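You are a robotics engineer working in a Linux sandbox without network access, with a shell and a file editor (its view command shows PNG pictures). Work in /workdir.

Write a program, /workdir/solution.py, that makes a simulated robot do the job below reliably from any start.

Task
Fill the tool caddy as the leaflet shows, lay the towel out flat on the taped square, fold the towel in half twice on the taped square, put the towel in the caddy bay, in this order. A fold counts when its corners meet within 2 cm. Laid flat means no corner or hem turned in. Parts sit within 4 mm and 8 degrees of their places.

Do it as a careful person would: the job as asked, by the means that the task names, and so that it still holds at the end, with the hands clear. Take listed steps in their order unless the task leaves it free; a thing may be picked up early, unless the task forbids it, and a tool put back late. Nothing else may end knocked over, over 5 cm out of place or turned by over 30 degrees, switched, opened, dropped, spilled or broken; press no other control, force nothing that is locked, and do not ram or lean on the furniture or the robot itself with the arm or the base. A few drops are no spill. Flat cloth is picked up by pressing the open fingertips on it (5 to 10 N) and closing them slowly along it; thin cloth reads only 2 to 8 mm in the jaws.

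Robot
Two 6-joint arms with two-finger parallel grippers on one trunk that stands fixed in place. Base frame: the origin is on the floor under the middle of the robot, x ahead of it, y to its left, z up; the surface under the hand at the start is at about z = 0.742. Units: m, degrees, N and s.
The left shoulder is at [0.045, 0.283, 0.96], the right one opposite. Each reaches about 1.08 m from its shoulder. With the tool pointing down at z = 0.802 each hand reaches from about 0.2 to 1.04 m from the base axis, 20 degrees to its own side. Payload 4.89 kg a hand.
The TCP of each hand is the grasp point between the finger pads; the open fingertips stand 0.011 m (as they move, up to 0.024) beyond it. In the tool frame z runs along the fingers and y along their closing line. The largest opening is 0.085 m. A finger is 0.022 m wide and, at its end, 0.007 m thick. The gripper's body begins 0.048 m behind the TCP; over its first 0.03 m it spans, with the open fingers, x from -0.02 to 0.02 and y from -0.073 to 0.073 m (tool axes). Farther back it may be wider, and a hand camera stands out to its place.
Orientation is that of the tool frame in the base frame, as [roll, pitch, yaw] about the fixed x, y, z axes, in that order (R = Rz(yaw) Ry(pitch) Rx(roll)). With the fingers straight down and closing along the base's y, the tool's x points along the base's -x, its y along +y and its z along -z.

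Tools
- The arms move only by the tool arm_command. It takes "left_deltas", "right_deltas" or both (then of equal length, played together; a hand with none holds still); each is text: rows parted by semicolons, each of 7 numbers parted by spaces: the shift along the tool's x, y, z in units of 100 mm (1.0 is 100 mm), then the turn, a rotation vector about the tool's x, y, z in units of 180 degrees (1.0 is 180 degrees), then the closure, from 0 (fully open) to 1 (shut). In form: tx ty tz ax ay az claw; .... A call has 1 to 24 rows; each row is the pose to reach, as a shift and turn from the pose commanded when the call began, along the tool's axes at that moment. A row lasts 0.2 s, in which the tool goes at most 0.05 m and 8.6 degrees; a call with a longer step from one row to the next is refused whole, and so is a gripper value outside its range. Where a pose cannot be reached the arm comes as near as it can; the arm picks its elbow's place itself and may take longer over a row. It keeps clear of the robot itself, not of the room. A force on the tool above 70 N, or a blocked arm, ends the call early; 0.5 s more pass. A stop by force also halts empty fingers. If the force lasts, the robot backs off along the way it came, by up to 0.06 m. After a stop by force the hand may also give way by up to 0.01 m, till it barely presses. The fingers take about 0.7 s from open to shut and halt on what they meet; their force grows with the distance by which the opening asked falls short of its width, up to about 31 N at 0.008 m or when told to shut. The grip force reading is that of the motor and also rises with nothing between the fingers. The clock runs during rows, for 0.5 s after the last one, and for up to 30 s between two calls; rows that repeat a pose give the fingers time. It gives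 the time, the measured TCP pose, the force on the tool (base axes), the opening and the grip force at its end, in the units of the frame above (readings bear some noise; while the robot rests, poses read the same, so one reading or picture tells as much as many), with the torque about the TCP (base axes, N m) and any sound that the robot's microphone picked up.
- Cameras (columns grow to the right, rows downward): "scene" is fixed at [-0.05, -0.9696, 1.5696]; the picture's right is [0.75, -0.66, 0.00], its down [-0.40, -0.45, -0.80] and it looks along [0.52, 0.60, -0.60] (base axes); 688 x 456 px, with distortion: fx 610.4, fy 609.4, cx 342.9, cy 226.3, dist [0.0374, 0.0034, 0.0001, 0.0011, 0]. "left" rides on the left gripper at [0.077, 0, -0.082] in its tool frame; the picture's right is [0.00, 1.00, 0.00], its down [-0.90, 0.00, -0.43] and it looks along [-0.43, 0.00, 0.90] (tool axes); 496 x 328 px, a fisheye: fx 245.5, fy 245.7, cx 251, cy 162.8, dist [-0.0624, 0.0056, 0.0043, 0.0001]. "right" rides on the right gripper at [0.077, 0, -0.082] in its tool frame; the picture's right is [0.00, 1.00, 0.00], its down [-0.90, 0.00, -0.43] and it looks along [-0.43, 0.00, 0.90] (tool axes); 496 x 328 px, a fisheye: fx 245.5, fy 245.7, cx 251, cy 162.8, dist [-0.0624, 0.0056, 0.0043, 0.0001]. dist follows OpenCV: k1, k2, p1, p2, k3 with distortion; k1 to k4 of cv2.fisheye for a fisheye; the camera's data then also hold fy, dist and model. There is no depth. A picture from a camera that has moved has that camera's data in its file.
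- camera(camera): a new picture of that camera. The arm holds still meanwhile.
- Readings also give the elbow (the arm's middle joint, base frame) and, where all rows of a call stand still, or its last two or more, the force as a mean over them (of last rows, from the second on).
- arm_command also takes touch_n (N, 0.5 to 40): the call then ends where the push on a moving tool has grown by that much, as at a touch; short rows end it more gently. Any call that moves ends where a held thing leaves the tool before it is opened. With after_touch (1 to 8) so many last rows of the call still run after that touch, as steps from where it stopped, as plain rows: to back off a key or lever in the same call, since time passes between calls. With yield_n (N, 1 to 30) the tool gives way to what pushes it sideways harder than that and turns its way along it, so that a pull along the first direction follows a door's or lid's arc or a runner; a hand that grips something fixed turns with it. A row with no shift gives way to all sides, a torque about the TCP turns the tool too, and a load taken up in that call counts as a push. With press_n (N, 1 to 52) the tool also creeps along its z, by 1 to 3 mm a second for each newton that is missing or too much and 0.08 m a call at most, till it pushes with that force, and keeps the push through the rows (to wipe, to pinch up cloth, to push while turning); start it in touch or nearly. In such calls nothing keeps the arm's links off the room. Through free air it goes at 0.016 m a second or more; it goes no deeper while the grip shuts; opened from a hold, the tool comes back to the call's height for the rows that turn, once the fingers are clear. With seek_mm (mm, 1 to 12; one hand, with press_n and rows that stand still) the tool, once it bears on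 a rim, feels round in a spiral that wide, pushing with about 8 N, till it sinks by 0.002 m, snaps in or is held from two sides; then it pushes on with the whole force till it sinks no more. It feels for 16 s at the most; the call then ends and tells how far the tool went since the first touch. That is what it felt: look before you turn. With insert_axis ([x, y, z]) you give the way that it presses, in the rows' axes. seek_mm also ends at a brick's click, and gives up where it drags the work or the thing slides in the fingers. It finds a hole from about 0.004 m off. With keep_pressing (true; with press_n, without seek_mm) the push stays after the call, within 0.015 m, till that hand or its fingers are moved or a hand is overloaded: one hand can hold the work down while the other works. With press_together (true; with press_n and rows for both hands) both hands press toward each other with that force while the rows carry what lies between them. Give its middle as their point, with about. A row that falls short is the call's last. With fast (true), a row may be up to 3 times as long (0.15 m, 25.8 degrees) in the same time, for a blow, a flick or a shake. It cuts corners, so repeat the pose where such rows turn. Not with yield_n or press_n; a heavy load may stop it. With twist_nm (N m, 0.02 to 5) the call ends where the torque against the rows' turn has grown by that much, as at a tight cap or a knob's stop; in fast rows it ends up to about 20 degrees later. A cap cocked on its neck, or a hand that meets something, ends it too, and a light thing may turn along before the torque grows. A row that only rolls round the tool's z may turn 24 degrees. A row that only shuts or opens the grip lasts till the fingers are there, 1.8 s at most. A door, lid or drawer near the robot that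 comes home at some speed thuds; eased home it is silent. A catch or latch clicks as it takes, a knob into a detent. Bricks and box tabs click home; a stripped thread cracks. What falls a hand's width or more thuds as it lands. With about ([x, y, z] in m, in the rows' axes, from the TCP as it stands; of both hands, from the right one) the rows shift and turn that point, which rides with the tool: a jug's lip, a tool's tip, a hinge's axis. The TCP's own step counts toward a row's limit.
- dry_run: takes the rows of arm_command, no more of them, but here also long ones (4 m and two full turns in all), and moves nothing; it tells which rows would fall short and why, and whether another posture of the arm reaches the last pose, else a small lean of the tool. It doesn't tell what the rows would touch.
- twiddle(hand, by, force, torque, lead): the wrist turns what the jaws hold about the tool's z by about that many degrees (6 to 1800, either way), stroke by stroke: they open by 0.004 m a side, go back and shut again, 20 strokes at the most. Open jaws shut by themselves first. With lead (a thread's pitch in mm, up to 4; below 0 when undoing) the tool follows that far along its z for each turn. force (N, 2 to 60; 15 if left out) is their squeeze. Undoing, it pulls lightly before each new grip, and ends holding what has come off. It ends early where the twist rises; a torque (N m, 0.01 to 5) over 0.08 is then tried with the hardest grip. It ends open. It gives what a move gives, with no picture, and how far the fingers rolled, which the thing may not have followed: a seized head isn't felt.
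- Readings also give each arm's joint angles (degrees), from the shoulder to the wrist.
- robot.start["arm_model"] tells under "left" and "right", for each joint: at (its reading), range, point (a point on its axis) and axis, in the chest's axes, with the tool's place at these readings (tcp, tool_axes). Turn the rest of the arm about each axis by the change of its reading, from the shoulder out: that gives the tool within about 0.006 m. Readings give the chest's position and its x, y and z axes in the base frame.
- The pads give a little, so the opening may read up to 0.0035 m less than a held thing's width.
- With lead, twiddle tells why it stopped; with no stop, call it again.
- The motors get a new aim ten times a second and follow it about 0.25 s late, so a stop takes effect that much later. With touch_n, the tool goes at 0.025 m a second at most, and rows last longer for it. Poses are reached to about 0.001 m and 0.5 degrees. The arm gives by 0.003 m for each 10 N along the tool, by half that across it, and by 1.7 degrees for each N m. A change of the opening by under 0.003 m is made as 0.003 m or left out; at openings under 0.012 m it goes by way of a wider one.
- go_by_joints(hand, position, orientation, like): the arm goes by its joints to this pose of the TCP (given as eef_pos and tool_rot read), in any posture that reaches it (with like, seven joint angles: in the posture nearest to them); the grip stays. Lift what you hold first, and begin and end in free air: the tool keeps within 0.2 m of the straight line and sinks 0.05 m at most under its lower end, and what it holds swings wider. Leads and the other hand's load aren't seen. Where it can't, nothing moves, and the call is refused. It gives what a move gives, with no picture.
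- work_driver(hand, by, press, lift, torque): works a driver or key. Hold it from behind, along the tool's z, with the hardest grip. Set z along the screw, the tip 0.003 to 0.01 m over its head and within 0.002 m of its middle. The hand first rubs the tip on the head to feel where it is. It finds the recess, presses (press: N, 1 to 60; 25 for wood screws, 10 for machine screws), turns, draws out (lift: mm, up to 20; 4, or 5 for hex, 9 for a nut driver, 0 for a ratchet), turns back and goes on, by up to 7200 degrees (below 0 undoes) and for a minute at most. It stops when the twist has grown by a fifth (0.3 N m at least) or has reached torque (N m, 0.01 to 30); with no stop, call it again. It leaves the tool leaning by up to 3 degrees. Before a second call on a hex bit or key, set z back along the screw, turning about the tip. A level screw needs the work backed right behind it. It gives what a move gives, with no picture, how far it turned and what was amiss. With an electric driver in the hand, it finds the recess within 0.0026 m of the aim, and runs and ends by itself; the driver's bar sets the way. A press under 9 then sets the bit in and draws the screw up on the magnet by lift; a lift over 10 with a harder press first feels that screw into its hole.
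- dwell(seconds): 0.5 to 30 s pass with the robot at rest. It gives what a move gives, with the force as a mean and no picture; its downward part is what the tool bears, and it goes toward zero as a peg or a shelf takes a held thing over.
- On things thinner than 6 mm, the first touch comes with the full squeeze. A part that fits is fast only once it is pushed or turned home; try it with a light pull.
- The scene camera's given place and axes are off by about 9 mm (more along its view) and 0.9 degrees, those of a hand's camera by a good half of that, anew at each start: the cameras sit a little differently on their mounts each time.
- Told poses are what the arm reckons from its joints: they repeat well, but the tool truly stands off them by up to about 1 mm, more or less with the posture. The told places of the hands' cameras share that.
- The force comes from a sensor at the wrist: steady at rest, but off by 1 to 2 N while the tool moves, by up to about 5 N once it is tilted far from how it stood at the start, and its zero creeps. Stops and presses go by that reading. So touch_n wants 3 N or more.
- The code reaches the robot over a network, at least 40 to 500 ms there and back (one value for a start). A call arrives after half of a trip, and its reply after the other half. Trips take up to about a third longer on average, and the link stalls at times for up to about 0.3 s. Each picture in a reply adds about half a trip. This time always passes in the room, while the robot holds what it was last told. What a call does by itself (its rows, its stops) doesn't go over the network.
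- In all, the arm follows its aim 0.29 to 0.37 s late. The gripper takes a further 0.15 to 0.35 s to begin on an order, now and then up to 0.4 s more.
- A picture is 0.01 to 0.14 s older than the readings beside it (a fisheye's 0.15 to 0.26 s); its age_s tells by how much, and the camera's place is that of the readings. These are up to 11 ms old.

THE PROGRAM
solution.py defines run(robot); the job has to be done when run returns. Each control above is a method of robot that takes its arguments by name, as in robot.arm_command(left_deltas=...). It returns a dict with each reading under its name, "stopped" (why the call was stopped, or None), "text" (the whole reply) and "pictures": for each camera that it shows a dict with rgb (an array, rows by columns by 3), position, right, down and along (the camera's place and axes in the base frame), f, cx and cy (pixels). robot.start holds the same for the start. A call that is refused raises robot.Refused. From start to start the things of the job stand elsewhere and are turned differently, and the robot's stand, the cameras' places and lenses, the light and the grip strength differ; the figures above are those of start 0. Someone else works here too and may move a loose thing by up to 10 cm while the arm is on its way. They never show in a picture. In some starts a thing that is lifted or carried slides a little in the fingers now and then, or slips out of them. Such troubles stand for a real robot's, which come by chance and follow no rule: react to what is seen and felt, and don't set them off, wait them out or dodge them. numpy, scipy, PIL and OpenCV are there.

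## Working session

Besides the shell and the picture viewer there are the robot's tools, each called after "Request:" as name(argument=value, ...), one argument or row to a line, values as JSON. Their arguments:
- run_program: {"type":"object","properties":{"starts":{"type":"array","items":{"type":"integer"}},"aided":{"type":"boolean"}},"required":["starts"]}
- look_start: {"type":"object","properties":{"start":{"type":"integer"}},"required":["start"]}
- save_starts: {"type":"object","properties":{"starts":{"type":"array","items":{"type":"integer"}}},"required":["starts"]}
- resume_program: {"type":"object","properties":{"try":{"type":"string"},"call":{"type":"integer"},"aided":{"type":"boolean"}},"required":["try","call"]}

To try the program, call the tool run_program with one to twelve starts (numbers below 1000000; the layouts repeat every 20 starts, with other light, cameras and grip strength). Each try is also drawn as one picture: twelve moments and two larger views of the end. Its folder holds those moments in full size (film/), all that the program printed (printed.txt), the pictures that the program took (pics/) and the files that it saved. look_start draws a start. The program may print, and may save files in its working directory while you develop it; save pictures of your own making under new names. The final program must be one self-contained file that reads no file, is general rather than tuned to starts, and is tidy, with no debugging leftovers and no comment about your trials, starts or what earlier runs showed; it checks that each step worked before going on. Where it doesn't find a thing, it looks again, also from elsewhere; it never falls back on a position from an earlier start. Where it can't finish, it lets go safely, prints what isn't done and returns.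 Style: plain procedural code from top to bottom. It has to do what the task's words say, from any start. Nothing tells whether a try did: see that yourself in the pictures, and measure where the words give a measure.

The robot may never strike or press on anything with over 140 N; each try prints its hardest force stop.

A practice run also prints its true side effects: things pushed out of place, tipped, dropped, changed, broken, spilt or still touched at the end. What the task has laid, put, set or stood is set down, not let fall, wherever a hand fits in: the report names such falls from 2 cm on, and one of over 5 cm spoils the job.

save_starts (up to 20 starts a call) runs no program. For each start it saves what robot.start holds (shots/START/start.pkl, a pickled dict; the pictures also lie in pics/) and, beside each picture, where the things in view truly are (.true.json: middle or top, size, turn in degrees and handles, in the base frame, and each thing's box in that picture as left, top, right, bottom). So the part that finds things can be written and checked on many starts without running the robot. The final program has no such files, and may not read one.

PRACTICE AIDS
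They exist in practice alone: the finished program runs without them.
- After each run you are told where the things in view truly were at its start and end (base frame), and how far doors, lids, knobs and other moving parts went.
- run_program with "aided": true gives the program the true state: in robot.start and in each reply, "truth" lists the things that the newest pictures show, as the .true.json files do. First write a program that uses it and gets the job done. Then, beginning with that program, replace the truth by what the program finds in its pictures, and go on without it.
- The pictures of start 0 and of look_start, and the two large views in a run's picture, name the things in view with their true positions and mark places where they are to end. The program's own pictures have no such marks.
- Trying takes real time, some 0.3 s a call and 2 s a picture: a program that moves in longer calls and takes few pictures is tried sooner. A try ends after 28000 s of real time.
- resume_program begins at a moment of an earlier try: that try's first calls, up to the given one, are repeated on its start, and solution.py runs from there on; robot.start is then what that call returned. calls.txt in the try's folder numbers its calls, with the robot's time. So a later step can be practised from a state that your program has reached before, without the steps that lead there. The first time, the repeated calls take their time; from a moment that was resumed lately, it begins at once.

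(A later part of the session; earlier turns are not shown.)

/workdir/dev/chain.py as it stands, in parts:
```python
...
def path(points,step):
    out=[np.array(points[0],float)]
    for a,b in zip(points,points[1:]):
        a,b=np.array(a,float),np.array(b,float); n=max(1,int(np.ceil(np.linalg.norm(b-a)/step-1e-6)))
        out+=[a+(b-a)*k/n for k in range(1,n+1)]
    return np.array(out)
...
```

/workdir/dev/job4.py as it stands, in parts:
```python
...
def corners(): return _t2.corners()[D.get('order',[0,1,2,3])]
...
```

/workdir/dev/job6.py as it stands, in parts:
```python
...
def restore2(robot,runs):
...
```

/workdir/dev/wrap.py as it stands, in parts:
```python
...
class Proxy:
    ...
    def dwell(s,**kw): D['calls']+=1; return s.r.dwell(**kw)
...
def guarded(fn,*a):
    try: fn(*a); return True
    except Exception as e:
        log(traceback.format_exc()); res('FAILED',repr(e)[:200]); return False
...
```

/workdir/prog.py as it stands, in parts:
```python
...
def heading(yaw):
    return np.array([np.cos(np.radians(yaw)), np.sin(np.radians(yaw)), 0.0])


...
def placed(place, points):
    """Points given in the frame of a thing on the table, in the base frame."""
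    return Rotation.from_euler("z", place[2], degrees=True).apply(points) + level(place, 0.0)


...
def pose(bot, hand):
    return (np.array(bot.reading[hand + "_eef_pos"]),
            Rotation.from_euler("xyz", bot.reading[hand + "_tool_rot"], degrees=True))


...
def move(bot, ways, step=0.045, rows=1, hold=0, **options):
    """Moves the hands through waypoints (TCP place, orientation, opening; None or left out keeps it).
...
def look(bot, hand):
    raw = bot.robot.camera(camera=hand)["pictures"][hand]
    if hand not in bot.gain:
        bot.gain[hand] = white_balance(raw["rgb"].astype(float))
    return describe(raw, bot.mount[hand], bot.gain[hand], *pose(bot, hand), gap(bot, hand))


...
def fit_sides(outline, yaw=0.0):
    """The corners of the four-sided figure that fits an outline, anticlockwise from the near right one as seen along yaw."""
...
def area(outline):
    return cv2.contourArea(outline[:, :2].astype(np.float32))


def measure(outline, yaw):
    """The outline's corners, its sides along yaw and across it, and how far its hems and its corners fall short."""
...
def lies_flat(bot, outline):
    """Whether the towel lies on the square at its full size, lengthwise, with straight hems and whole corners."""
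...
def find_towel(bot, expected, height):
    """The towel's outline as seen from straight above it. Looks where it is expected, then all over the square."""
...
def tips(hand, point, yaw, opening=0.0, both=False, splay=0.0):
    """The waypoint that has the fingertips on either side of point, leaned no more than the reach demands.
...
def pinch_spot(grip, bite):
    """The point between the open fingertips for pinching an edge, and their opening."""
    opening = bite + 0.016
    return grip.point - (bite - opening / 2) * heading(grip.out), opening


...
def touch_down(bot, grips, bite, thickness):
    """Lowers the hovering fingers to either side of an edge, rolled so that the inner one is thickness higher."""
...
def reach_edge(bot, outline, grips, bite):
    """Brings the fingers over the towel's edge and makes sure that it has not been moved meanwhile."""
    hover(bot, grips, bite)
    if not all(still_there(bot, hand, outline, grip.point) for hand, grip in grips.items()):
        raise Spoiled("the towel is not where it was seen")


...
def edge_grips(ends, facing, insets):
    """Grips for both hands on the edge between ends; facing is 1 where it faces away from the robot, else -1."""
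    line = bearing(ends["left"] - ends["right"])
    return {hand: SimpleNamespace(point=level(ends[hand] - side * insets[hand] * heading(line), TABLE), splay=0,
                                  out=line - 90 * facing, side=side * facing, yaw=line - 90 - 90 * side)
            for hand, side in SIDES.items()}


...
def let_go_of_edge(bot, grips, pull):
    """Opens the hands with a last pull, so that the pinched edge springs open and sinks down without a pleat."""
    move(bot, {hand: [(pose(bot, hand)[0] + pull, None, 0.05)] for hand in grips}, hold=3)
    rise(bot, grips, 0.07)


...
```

```bash
cd /workdir; cat runs/076*/res.txt; grep -v " pic " runs/076*/log.txt | cut -c1-200 | head -24
```

```text
  1  104.3    5 find_towel         l [0.5371,0.2902,1.1265] F[-0.2,0.6,-0.9] gap 0.0853 g0  
  3  105.5    9 hover              l [0.5371,0.2894,1.1262] F[-0.3,0.9,-1.0] gap 0.0853 g0 | r [0.3995,-0.3177,1.021] F[-0.1,-0.3,-0.3] gap 0.0853 g0  
  4  109.7   15 hover              l [0.3443,0.3821,0.8142] F[-0.7,-0.3,-0.3] gap 0.0489 g0 | r [0.3431,0.1621,0.8132] F[0.1,-0.1,0.3] gap 0.0497 g0  
  7  112.1   22 touch_down         l [0.3459,0.3818,0.7665] F[-0.2,0.3,0.2] gap 0.0489 g0 | r [0.3428,0.1628,0.7665] F[-0.6,0.2,0.2] gap 0.0497 g0  
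  8  113.5   26 press_evenly       l [0.3464,0.3819,0.7637] F[-1.6,-0.8,9.0] T[0.02,0.03,-0.01] R[178.6,-0.1,89.2] gap 0.0497 g1 | r [0.3432,0.1629,0.764] F[-1.4,-2.4,11.1] T[-0.08,0.08,0.06] R[-178.6
  9  114.8   32 press_evenly       l [0.3461,0.3819,0.7637] F[-0.2,0.2,6.4] T[0.0,-0.01,-0.03] R[178.5,-0.1,89.2] gap 0.0497 g1 | r [0.3433,0.1629,0.7641] F[-0.6,-1.7,7.6] T[-0.02,0.12,0.06] R[-178.6,
 10  116.2   38 press_evenly       l [0.3464,0.3819,0.7638] F[-1.0,-0.9,6.9] T[0.05,0.02,0.0] R[178.6,-0.1,89.2] gap 0.0497 g0 | r [0.3436,0.163,0.764] F[-0.9,-1.0,6.4] T[-0.07,-0.13,0.01] R[-178.9,0.
 11  119.7   60 pinch              l [0.3663,0.3816,0.7673] F[-0.2,0.2,1.1] T[0.08,-0.13,-0.03] R[177.0,-0.2,89.0] gap 0.0029 g4 | r [0.3638,0.1635,0.7676] F[0.1,0.5,5.4] T[0.04,-0.12,0.03] R[-178.3,0
 13  126.5   96 carry              l [0.7131,0.2307,1.1386] F[-0.7,0.1,-0.5] gap 0.0029 g4 | r [0.5213,0.1186,1.1373] F[0.0,0.3,0.1] gap 0.0029 g4  
 14  127.9  103 carry              l [0.7118,0.2295,1.1016] F[-0.3,-0.4,-0.3] gap 0.0029 g4 | r [0.5205,0.1194,1.101] F[-0.3,0.1,-0.1] gap 0.0029 g4  
 15  132.6  130 carry              l [0.5561,0.4975,0.9052] F[-0.1,-0.5,-0.3] gap 0.0029 g4 | r [0.3671,0.3881,0.9057] F[-0.1,-0.3,0.1] gap 0.0029 g4  
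 18  135.5  147 carry              l [0.6134,0.4067,0.8853] F[-0.2,0.0,-0.1] gap 0.0029 g4 | r [0.4223,0.2967,0.886] F[0.2,0.2,0.2] gap 0.0029 g3  
 21  139.0  170 carry              l [0.6611,0.3231,0.7827] F[-0.3,-0.1,0.4] gap 0.0029 g3 | r [0.4779,0.2018,0.7825] F[0.0,-0.3,-0.3] gap 0.0029 g4  
 24  141.6  187 stroke_edge_over   l [0.6608,0.3233,0.7826] F[-0.4,0.2,0.4] gap 0.0400 g0 | r [0.4779,0.2018,0.7825] F[-0.5,-0.3,0.4] gap 0.0400 g0  
 25  143.4  196 stroke_edge_over   l [0.6824,0.2886,0.7825] F[-0.3,0.3,-0.1] gap 0.0400 g0 | r [0.4987,0.1673,0.7822] F[-0.1,-0.3,-0.2] gap 0.0400 g0  
 26  144.6  201 stroke_edge_over   l [0.6816,0.2884,0.8258] F[-0.3,0.0,-0.4] gap 0.0400 g0 | r [0.499,0.1672,0.8264] F[-0.3,-0.2,-0.1] gap 0.0400 g0  
 29  146.6  208 pat                l [0.6813,0.3145,0.8161] F[0.1,-0.6,0.4] gap 0.0000 g17 | r [0.4755,0.1913,0.816] F[0.0,-0.9,0.1] gap 0.0000 g17  
 30  148.8  214 pat                l [0.6829,0.3115,0.7761] F[-0.4,0.2,0.3] gap 0.0000 g17 | r [0.4764,0.1883,0.7761] F[0.0,-0.4,0.5] gap 0.0000 g17  
 31  150.7  226 pat                l [0.6849,0.3094,0.7685] F[-1.8,0.1,8.6] T[0.06,0.09,-0.01] R[179.9,-0.4,31.1] gap 0.0000 g16 | r [0.4783,0.1868,0.7687] F[-1.8,0.5,7.5] T[0.02,-0.01,0.0] R[179.8,-0
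 32  151.9  230 pat                l [0.6845,0.3091,0.8126] F[-0.6,0.0,-1.0] gap 0.0000 g17 | r [0.478,0.1855,0.8123] F[0.0,-0.6,-0.4] gap 0.0000 g17  
 33  153.4  234 pat                l [0.6883,0.3022,0.8157] F[-1.1,0.2,-0.3] gap 0.0000 g17 | r [0.4828,0.1791,0.8164] F[-0.4,-0.2,-0.6] gap 0.0000 g17  
 34  155.6  241 pat                l [0.6902,0.2999,0.7759] F[-0.8,0.2,0.0] gap 0.0000 g17 | r [0.4836,0.1766,0.7756] F[-0.2,-0.2,0.2] gap 0.0000 g17  
 35  157.6  250 pat                l [0.6918,0.2974,0.7684] F[-1.9,0.6,7.9] T[0.03,0.01,0.01] R[180.0,-0.3,31.1] gap 0.0000 g16 | r [0.4854,0.1745,0.7688] F[-1.6,0.2,7.1] T[0.03,0.01,0.01] R[179.7,0.2
 36  158.8  254 pat                l [0.6914,0.2973,0.813] F[-0.6,0.2,-0.8] gap 0.0000 g16 | r [0.4847,0.1743,0.8124] F[0.4,-0.4,-0.3] gap 0.0000 g17  cat: 'runs/076*/res.txt': No such file or directory
```

```bash
cd /workdir/dev; ls ../runs/076*/*.pkl | sed 's/.*\///' | tr '\n' ' '; cat raw.py; cat o31.py | head -30
```

```text
p001_left_look.pkl p002_left_still_there.pkl p003_right_still_there.pkl p004_left_sight_corner.pkl p005_right_sight_corner.pkl p006_left_sight_corner.pkl p007_right_sight_corner.pkl p008_left_held.pkl p009_right_spys.pkl p010_left_stroked.pkl p011_right_spys.pkl p012_left_once.pkl p013_left_still_there.pkl p014_right_still_there.pkl p015_left_twice.pkl import sys,glob,pickle,cv2,numpy as np,os,re
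sys.path.insert(0,'/workdir/dev')
# raw.py cols scale 'runglob:regex' ...   (raw pictures side by side) 
cols=int(sys.argv[1]); sc=float(sys.argv[2]); ims=[]
for a in sys.argv[3:]:
    run,rx=a.split(':')
    for dr in sorted(glob.glob('/workdir/runs/'+run),key=lambda s:int(s.split('start')[1])):
        for f in sorted(glob.glob(dr+'/p*.pkl')):
            if not re.search(rx,os.path.basename(f)): continue
            d=pickle.load(open(f,'rb')); im=d['pic']['rgb'][...,::-1].copy()
            if d['cam']=='scene': im=im[40:328+40,60:496+60] if not os.environ.get('CROP') else cv2.resize(im[eval(os.environ['CROP'])],(496,328),interpolation=cv2.INTER_CUBIC)
            im=cv2.resize(im,None,fx=sc,fy=sc,interpolation=cv2.INTER_AREA if sc<1 else cv2.INTER_CUBIC)
            cv2.putText(im,dr.split('start')[1]+' '+os.path.basename(f)[5:-4],(3,14),0,0.5,(0,255,255),1); ims.append(im)
while len(ims)%cols: ims.append(np.zeros_like(ims[0]))
cv2.imwrite('/workdir/v/a.png',np.vstack([np.hstack(ims[i:i+cols]) for i in range(0,len(ims),cols)]))
from off import *
from prog import *
import re
ims=[]
for a in sys.argv[2:]:
    run,tag,*k=a.split(':'); fs=[f for f in sorted(glob.glob('/workdir/runs/'+run+'/p*.pkl')) if re.search(tag,f)]
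    f=fs[int(k[0]) if k else -1]
    d=pickle.load(open(f,'rb')); t=T(d,'towel'); K=np.array(t['own_corners']); p=desc(d)
    c=np.array(t['centre']); g=grid((c[0],c[1],180),(0.28,0.28),0.0008,TABLE+0.010)
    im=np.stack([sample(p,p.rgb[...,k],g) for k in (2,1,0)],-1); im=((im-0.25)*300).clip(0,255).astype(np.uint8).copy()
    for i,q in enumerate(relative((c[0],c[1],180),K)):
        xy=(int((q[1]+0.14)/0.0008),int((q[0]+0.14)/0.0008)); cv2.circle(im,xy,2,(255,0,0),-1); cv2.putText(im,str(i),(xy[0]+3,xy[1]),0,0.4,(200,0,0),1)
    cv2.putText(im,run[-3:]+tag,(3,14),0,0.45,(0,255,255),1); ims+=[im]
    print(a,{k:v for k,v in t.items() if k in ('top','open_share','extent')}, list(t) if a==sys.argv[2] else '')
mont(ims,'/workdir/v/a.png',int(sys.argv[1]),1)
```

```bash
cd /workdir/dev; python3 raw.py 2 1 '076*:left_(held|stroked|once|twice)'
```

```text
(no output)
```

View /workdir/v/a.png

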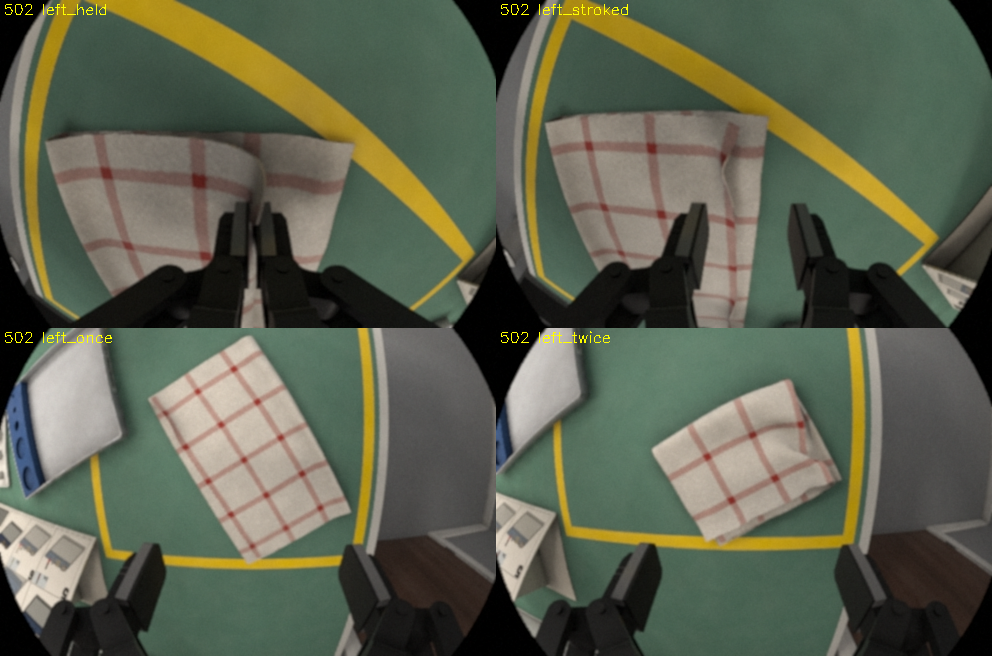

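```bash
cd /workdir/dev; cat >> job6.py <<'EOF'
def uncurl2(bot,inset,deep,bite,diag=0,n=2):
    D['tag']='look'; o=find_towel(bot,placed(bot.square,[0.022,0.03,TABLE]),0.48); bot.lays=1
    for _ in range(n):
        q=fit_sides(o); g=edge_grips({"left":q[3],"right":q[0]},-1,dict.fromkeys(HANDS,inset))['left']; G={'left':g}
        P.reach_edge(bot,o,G,bite)
        g.out-=diag; g.yaw-=diag; g.point=g.point-deep*heading(g.out)
        pt,op=P.pinch_spot(g,bite); move(bot,{'left':[tips('left',pt+0.05*Z,g.yaw,op,True)]},hold=1)
        P.touch_down(bot,G,bite,0.0); move(bot,{'left':[()]},rows=5,press_n=PRESS)
        tcp,turn=pose(bot,'left'); w=np.linspace(op,0.02,int((op-0.02)/0.0033)+1)
        move(bot,{'left':[(tcp-(op-r)/2*heading(g.out),turn,a) for r,a in zip([*w,0.008],[*w[1:],0.0,0.0])]},hold=3,press_n=PRESS)
        bot.reading=bot.robot.dwell(seconds=0.5)
        gp=gap(bot,'left'); D['tag']='jaw'; look(bot,'left'); z1=corners()[1][2]-TABLE
        move(bot,{'left':[(pose(bot,'left')[0]+0.02*Z,)]},step=0.01,hold=1)
        let_go_of_edge(bot,G,0.025*heading(g.out))
        D['tag']='look'; o=find_towel(bot,q.mean(0),0.48); m=measure(o,0); K=corners()
        print('g%d zheld %d'%(1e4*gp,1000*z1),'z',mm(K[:,2]-TABLE),'c1',mm((K[1]-q[3])[:2]),'blunt %.1f dent %.1f a%.3f'%(1000*m.blunt,1000*m.dent,P.area(o)/np.prod(TOWEL)),P.lies_flat(bot,o))
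        if K[1][2]-TABLE<0.005: break
    return o
EOF
cat > ../solution.py <<'EOF'
import sys; sys.path.insert(0,'/workdir/dev')
from job6 import *
def go(robot):
    bot=restore2(robot,'071*'); print(bot.source)
    uncurl2(bot,0.020,0.021,0.020)
def run(robot): guarded(go,robot)
EOF
```

```text
(no output)
```

Request:
resume_program(
  try="071_start502",
  call=61,
  aided=true,
)

```text
start 502: the program ran to its end; ended at 151 s after 30 calls; force stops 0; side effects: none; picture: runs/077_start502/film.png
truly, at the start (base frame, m): tool caddy middle [0.447, -0.068, 0.756], turned -161.0 degrees; agate mortar middle [0.327, -0.325, 0.761], turned -90.0 degrees; brass sieve middle [0.4, -0.325, 0.76], turned -90.0 degrees; agate pestle middle [0.458, -0.325, 0.783], turned -90.0 degrees; powder brush middle [0.509, -0.325, 0.797], turned -90.0 degrees; micro spatula middle [0.56, -0.325, 0.802], turned -90.0 degrees; towel middle [0.4, 0.183, 0.759], its own corners [[0.331, 0.112, 0.743], [0.33, 0.197, 0.762], [0.423, 0.341, 0.743], [0.489, 0.111, 0.764]], 33% lying open; taped square top [0.5, 0.26, 0.742], turned -90.0 degrees; caddy bay top [0.435, -0.034, 0.746], turned -161.0 degrees; grinding kit leaflet middle [0.755, -0.2, 0.875], turned -98.0 degrees; white drying tray middle [0.44, -0.325, 0.754], turned -90.0 degrees
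truly, at the end (base frame, m): tool caddy middle [0.447, -0.068, 0.756], turned -161.0 degrees; agate mortar middle [0.327, -0.325, 0.761], turned -90.0 degrees; brass sieve middle [0.4, -0.325, 0.76], turned -90.0 degrees; agate pestle middle [0.458, -0.325, 0.783], turned -90.0 degrees; powder brush middle [0.509, -0.325, 0.797], turned -90.0 degrees; micro spatula middle [0.56, -0.325, 0.802], turned -90.0 degrees; towel middle [0.504, 0.281, 0.743], its own corners [[0.334, 0.122, 0.744], [0.332, 0.411, 0.744], [0.674, 0.439, 0.743], [0.686, 0.144, 0.752]], 99% lying open; taped square top [0.5, 0.26, 0.742], turned -90.0 degrees; caddy bay top [0.435, -0.034, 0.746], turned -161.0 degrees; white drying tray middle [0.44, -0.325, 0.754], turned -90.0 degrees; grinding kit leaflet middle [0.755, -0.2, 0.875], turned -98.0 degrees
071_start502
g36 zheld 12 z [2,5,1,10] c1 [-1,-12] blunt 7.9 dent 4.8 a1.054 True
g28 zheld 2 z [2,2,1,10] c1 [6,-8] blunt 9.2 dent 6.2 a1.056 True
```

```bash
cd /workdir/dev; python3 raw.py 2 1 '077*:left_(jaw|look)'
```

```text
(no output)
```

View /workdir/v/a.png

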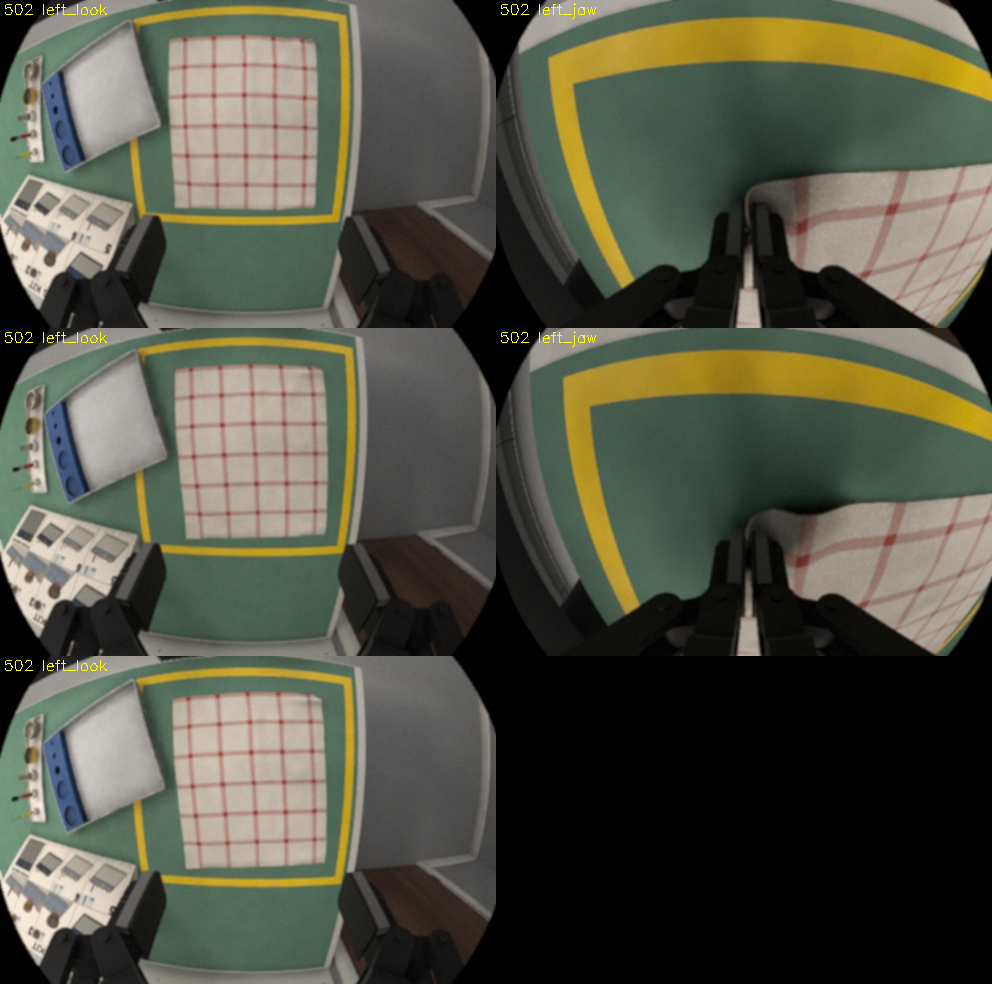

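```bash
cd /workdir; cp prog.py dev/prog_nearfold.py; cp dev/prog_071.py prog.py; sed -n 715,945p prog.py
```

```text
    raise Unfinished("the taped square was not found")


# ---------------------------------------------------------------- seeing the towel

def towel_outline(pic, region, z, caddy=None):
    """The outline, anticlockwise, of the red-checked thing within a region (place, size) at the height z; or None."""
    ground = grid(*region, CELL, z)
    table = cv2.morphologyEx((sample(pic, pic.green + pic.yellow, ground) > 0.5).astype(np.uint8), cv2.MORPH_OPEN, np.ones((5, 5)))
    if table.any():
        cv2.fillConvexPoly(table, cv2.convexHull(cv2.findNonZero(table)), 1)
    cloth = (sample(pic, pic.cloth * pic.free, ground) > 0.5) & (table > 0)
    if caddy is not None:
        for rim in (TABLE, BLOCK_TOP):
            hiding = pic.position + (ground - pic.position) * (rim - pic.position[2]) / (z - pic.position[2])
            cloth &= ~within(relative(caddy, hiding.reshape(-1, 3)), (CADDY_MIDDLE, 0), np.add(CADDY_SIZE, 0.008)).reshape(cloth.shape)
    count, labels = cv2.connectedComponents(cv2.morphologyEx(cloth.astype(np.uint8), cv2.MORPH_OPEN, np.ones((3, 3))))
    checks = np.bincount(labels.ravel(), sample(pic, pic.red, ground).ravel(), count)[1:] * CELL ** 2
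    if count < 2 or checks.max() < 2e-5:
        return None
    rim = max(cv2.findContours((labels == checks.argmax() + 1).astype(np.uint8), cv2.RETR_EXTERNAL, cv2.CHAIN_APPROX_NONE)[0], key=len)
    return resampled(ground[rim[:, 0, 1], rim[:, 0, 0]])


def fit_sides(outline, yaw=0.0):
    """The corners of the four-sided figure that fits an outline, anticlockwise from the near right one as seen along yaw."""
    yaw = nearest(cv2.minAreaRect(outline[:, :2].astype(np.float32))[2], yaw, 90)
    own = relative((0, 0, yaw), outline)[:, :2]
    own = (own - own.min(axis=0)) / np.ptp(own, axis=0) - 0.5
    lines = []
    for axis, sign in ((0, -1), (1, -1), (0, 1), (1, 1)):
        side = outline[(sign * own[:, axis] > abs(own[:, 1 - axis])) & (abs(own[:, 1 - axis]) < 0.42), :2]
        dx, dy, x, y = cv2.fitLine(side.astype(np.float32), cv2.DIST_L1, 0, 1e-4, 1e-4).ravel()
        lines.append([dy, -dx, dx * y - dy * x])
    corners = np.cross(lines, np.roll(lines, -1, axis=0))
    return np.c_[corners[:, :2] / corners[:, 2:], np.full(4, TABLE)]


def resampled(outline):
    """The outline smoothed, with its points CELL apart."""
    ring = gaussian_filter1d(outline, 1.0, axis=0, mode="wrap")
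    ring = np.r_[ring, ring[:1]]
    run = np.r_[0, np.linalg.norm(np.diff(ring, axis=0), axis=1).cumsum()]
    return np.array([np.interp(np.arange(0, run[-1], CELL), run, v) for v in ring.T]).T


def find_corners(outline):
    """The points of an outline that may be the towel's own corners, in the outline's order.

    Each has its tip, its inward bearing, its place on the outline, how much of the tip is missing, and a score.
    """
    before, after = (np.roll(outline, k, axis=0) - outline for k in (16, -16))
    angles = np.degrees(np.arctan2(np.cross(after, before)[:, 2], np.sum(after * before, axis=1))) % 360
    corners = []
    for i in np.flatnonzero((angles < 150) & (angles == minimum_filter1d(angles, 29, mode="wrap"))):
        arms = [np.take(outline, i + side * np.arange(7, 23), axis=0, mode="wrap") for side in (-1, 1)]
        ways = [unit(arm[8:].mean(axis=0) - arm[:8].mean(axis=0)) for arm in arms]
        bend = sum(np.cross(arm - arm.mean(axis=0), way)[:, 2].std() for arm, way in zip(arms, ways))
        angle = (bearing(ways[0]) - bearing(ways[1])) % 360
        back = np.linalg.lstsq(np.c_[ways[0], -ways[1]], arms[1].mean(axis=0) - arms[0].mean(axis=0), rcond=None)[0]
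        blunt = np.linalg.norm(arms[0].mean(axis=0) + back[0] * ways[0] - outline, axis=1).min()
        corners.append(SimpleNamespace(tip=outline[i], inward=bearing(ways[1]) + angle / 2, index=i, blunt=blunt,
                                       score=1 - abs(angle - 88) / 60 - bend / 0.004 - min(blunt, 0.012) / 0.03))
    return corners


def rate_hem(outline, first, second, favoured):
    """The stretch of the outline from one corner to another, with a score for being one free hem that is easy to take."""
    count = (second.index - first.index) % len(outline)
    hem = np.take(outline, first.index + np.arange(count + 1), axis=0, mode="wrap")[:, :2].astype(np.float32)
    hull = cv2.convexHull(hem)
    notch = max(cv2.pointPolygonTest(hull, tuple(map(float, p)), True) for p in hem[::3])
    line, span = nearest(bearing(second.tip - first.tip), 80), np.linalg.norm(second.tip - first.tip)
    facing = 1 if -10 < line < 170 else -1
    score = first.score + second.score - notch / 0.03 + 0.3 * min(abs(np.sin(np.radians(line))), 0.5) + 0.3 * facing * favoured
    if (min(first.score, second.score) > 0.1 and notch < 0.01 and count * CELL < span + 0.035
            and abs(np.subtract(TOWEL, span)).min() < 0.015):
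        score += 0.9 if span < np.mean(TOWEL) else 0.3 if area(outline) < 0.92 * np.prod(TOWEL) else -0.9
    else:
        score += (min(np.sin(np.radians(line)), 0.5) - 0.5 - max(0.23 - count * CELL, count * CELL - 0.30, 0) / 0.06
                  - max(0.17 - span, 0) / 0.02)
    return SimpleNamespace(ends=dict(zip(("right", "left"), (first, second)[::facing])), facing=facing,
                           length=count * CELL, score=score)


def hem_grips(outline, hem):
    """For each hand, the point of the hem near its end, and the bearing of the hem's outside there."""
    grips = {}
    for hand in HANDS:
        side = SIDES[hand] * hem.facing
        stretch = np.take(outline, hem.ends[hand].index - side * int(INSET / CELL) + np.arange(-12, 13), axis=0, mode="wrap")
        out = bearing(stretch[13:].mean(axis=0) - stretch[:12].mean(axis=0)) - 90
        grips[hand] = SimpleNamespace(point=level(stretch.mean(axis=0), TABLE), out=out, yaw=out - 90 * side, side=side, splay=0)
    return grips


def can_pinch(hand, grip, caddy):
    """Whether a grip is clear of the caddy, the arm reaches it and its wrist turns far enough."""
    spot, opening = pinch_spot(grip, BITE)
    fingers = relative(caddy, spot + np.outer((-0.5, 0.5), opening * heading(grip.out)))
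    twist = nearest(grip.yaw, -90 * SIDES[hand]) - bearing(spot - SHOULDERS[hand]) - 10 * SIDES[hand]
    return (abs(twist) < 170 and not within(fingers, (CADDY_MIDDLE, 0), np.add(CADDY_SIZE, 0.024)).any()
            and np.linalg.norm((spot - SHOULDERS[hand])[:2]) > 0.277
            and arm_stretch(hand, *tips(hand, grip.point, grip.yaw, 0.05, True)[:2]) < 0.805)


def find_hem(bot, outline):
    """The best hem that both hands can reach, with their grips. Where they were blocked before is left out."""
    hems = [rate_hem(outline, *pair, bot.favoured) for pair in permutations(find_corners(outline), 2)]
    for hem in sorted(hems, key=lambda hem: -hem.score):
        hem.grips = hem_grips(outline, hem)
        hem.points = np.array([grip.point for grip in hem.grips.values()])
        if (np.linalg.norm(hem.points[0] - hem.points[1]) > 0.11
                and all(abs(hem.points - points).max() > 0.015 for points in bot.blocked)
                and all(can_pinch(hand, grip, bot.caddy) for hand, grip in hem.grips.items())):
            return hem
    raise Unfinished("no hem of the towel could be reached")


def area(outline):
    return cv2.contourArea(outline[:, :2].astype(np.float32))


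def measure(outline, yaw):
    """The outline's corners, its sides along yaw and across it, and how far its hems and its corners fall short."""
    corners, points = fit_sides(outline, yaw), outline[:, :2].astype(np.float32)
    sides = np.linalg.norm(np.roll(corners, -1, axis=0) - corners, axis=1)
    figure = corners[:, :2].astype(np.float32)
    return SimpleNamespace(corners=corners, along=sides[::2], across=sides[1::2],
                           dent=max(abs(cv2.pointPolygonTest(figure, tuple(map(float, p)), True)) for p in points[::2]),
                           blunt=max(np.linalg.norm((outline - corner)[:, :2], axis=1).min() for corner in corners))


def is_oblong(outline):
    return area(outline) > 0.85 * np.prod(cv2.minAreaRect(outline[:, :2].astype(np.float32))[1])


def lies_flat(bot, outline):
    """Whether the towel lies on the square at its full size, lengthwise, with straight hems and whole corners."""
    if not is_oblong(outline):
        return False
    shape = measure(outline, 0)
    creases = min(bot.lays, 4)  # each pinch leaves the hems a little shorter and more ragged
    return (area(outline) > (1.015 - 0.005 * creases) * np.prod(TOWEL) and shape.blunt < 0.0075 + 0.002 * creases
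            and shape.dent < 0.008 + 0.001 * creases and shape.along.min() > np.mean(TOWEL)
            and within(relative(bot.square, shape.corners), (0, 0), (SQUARE, SQUARE)).all())


def near_corner_curls(bot, outline):
    """Whether a near corner of the flat towel stands up: seen at a low slant, it then juts out beyond its hem."""
    corners, turn = fit_sides(outline), Rotation.from_euler("y", 20, degrees=True) * down(-90)
    middle = corners.mean(axis=0)
    hop(bot, "left", middle + (0.10, 0.08, 0.13) - turn.apply(CAMERA), turn, 0.02)
    slant = towel_outline(look(bot, "left"), ((*middle[:2], 0), (0.6, 0.6)), TABLE + 0.002, bot.caddy)
    for corner, other in () if slant is None else permutations(corners[[0, 3]]):
        own = relative((*corner[:2], nearest(bearing(other - corner) + 90, 0, 180)), slant)
        inward, aside = own[own[:, 0] < 0.03, 0], abs(own[own[:, 0] < 0.03, 1])
        tip, hem = inward[aside < 0.04], inward[abs(aside - 0.08) < 0.03]
        if len(tip) and len(hem) and np.median(hem) - tip.min() > 0.007:
            return True
    return False


def is_folded(outline, folds):
    """Whether the towel has the size that so many folds give it, with no layer jutting out by 2 cm."""
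    if not is_oblong(outline):
        return False
    shape = measure(outline, SPINE)
    excess = np.r_[shape.along - TOWEL[1] / folds, shape.across - TOWEL[0] / 2] - 0.007
    return abs(excess).max() < 0.02 and shape.dent < 0.018


def lies_in_bay(bot):
    """Whether the towel's red checks show in the caddy's bay and nowhere around it."""
    pic = follow_caddy(bot)
    own = grid((BAY_MIDDLE - 0.03, 0, 0), np.add(BAY_SIZE, (0.06, 0.12)), CELL, BAY_FLOOR + 0.006).reshape(-1, 3)
    red, inside = sample(pic, pic.red * pic.free, placed(bot.caddy, own)), within(own, (BAY_MIDDLE, 0), BAY_SIZE)
    return red[inside].sum() > 10 + 10 * red[~inside].sum()


def still_there(bot, hand, outline, point):
    """Whether a hand's camera sees the towel's edge where the outline has it, around a point."""
    pic = look(bot, hand)
    outward = np.cross(np.roll(outline, -3, axis=0) - np.roll(outline, 3, axis=0), Z) / (6 * CELL)
    near = np.linalg.norm(outline - point, axis=1) < 0.06
    inside, outside = (outline[near] + side * 0.008 * outward[near] for side in (-1, 1))
    free = sample(pic, pic.free, inside) * sample(pic, pic.free, outside) > 0.5
    return np.sum((sample(pic, pic.cloth, inside) > sample(pic, pic.cloth, outside) + 0.4)[free]) > 0.5 * free.sum()


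def cloth_share(bot, hand, middle, yaw, size):
    """How much of a patch of the table shows cloth to a hand's camera."""
    pic, patch = look(bot, hand), grid(level(middle, yaw), size, 0.002, TABLE)
    free = sample(pic, pic.free, patch)
    return np.sum(sample(pic, pic.cloth, patch) * free) / (free.sum() + 1)


def sight_corner(bot, hand, expected, inward):
    """The place of the towel's corner that lies on the table near expected, as a hand's camera sees it; or None."""
    outline = towel_outline(look(bot, hand), ((*expected[:2], 0), (0.5, 0.5)), TABLE + 0.002)
    corners = [corner for corner in ([] if outline is None else find_corners(outline))
               if abs(nearest(corner.inward - inward, 0)) < 25 and np.linalg.norm(corner.tip - expected) < 0.06 and corner.score > 0.3]
    return level(max(corners, key=lambda corner: corner.score).tip, TABLE) if corners else None


def park_right(bot):
    """Draws the right hand back toward the robot, then aside."""
    here, turn = pose(bot, "right")
    rest = np.array([0.40, bot.square[1] - 0.58, 1.02])
    if np.linalg.norm(here - rest) > 0.03:
        high = level(here, max(here[2], 0.92))
        back = np.array([min(here[0], max(0.45, bot.square[0] - 0.05)), here[1], high[2]])
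        travel(bot, {"right": [(high, leaned("right", high, turn)), (back, down(45)), (rest, down(45), OPEN)]})


def view_towel(bot, middle, height):
    """The towel's outline as seen from above a point, from higher up where the fingers hide some of it; or None."""
    park_right(bot)
    for height in (height, height + 0.08):
        pic = look_from(bot, "left", level(middle, TABLE) + height * (Z - 0.09 * X), 0, -12, OPEN)
        outline = towel_outline(pic, ((*middle[:2], 0), (0.7, 0.7)), TABLE + 0.002, bot.caddy)
        if outline is None or sample(pic, cv2.erode(pic.free, np.ones((5, 5))), outline).min() > 0.5:
            break
    return outline


def find_towel(bot, expected, height):
    """The towel's outline as seen from straight above it. Looks where it is expected, then all over the square."""
    spots = placed(bot.square, [(0, 0, 0), (-0.12, -0.12, 0), (0.12, 0.12, 0), (0.12, -0.12, 0), (-0.12, 0.12, 0)])
    for middle, first_height in [(expected, height)] + [(spot, 0.46) for spot in spots]:
        outline = view_towel(bot, middle, first_height)
```

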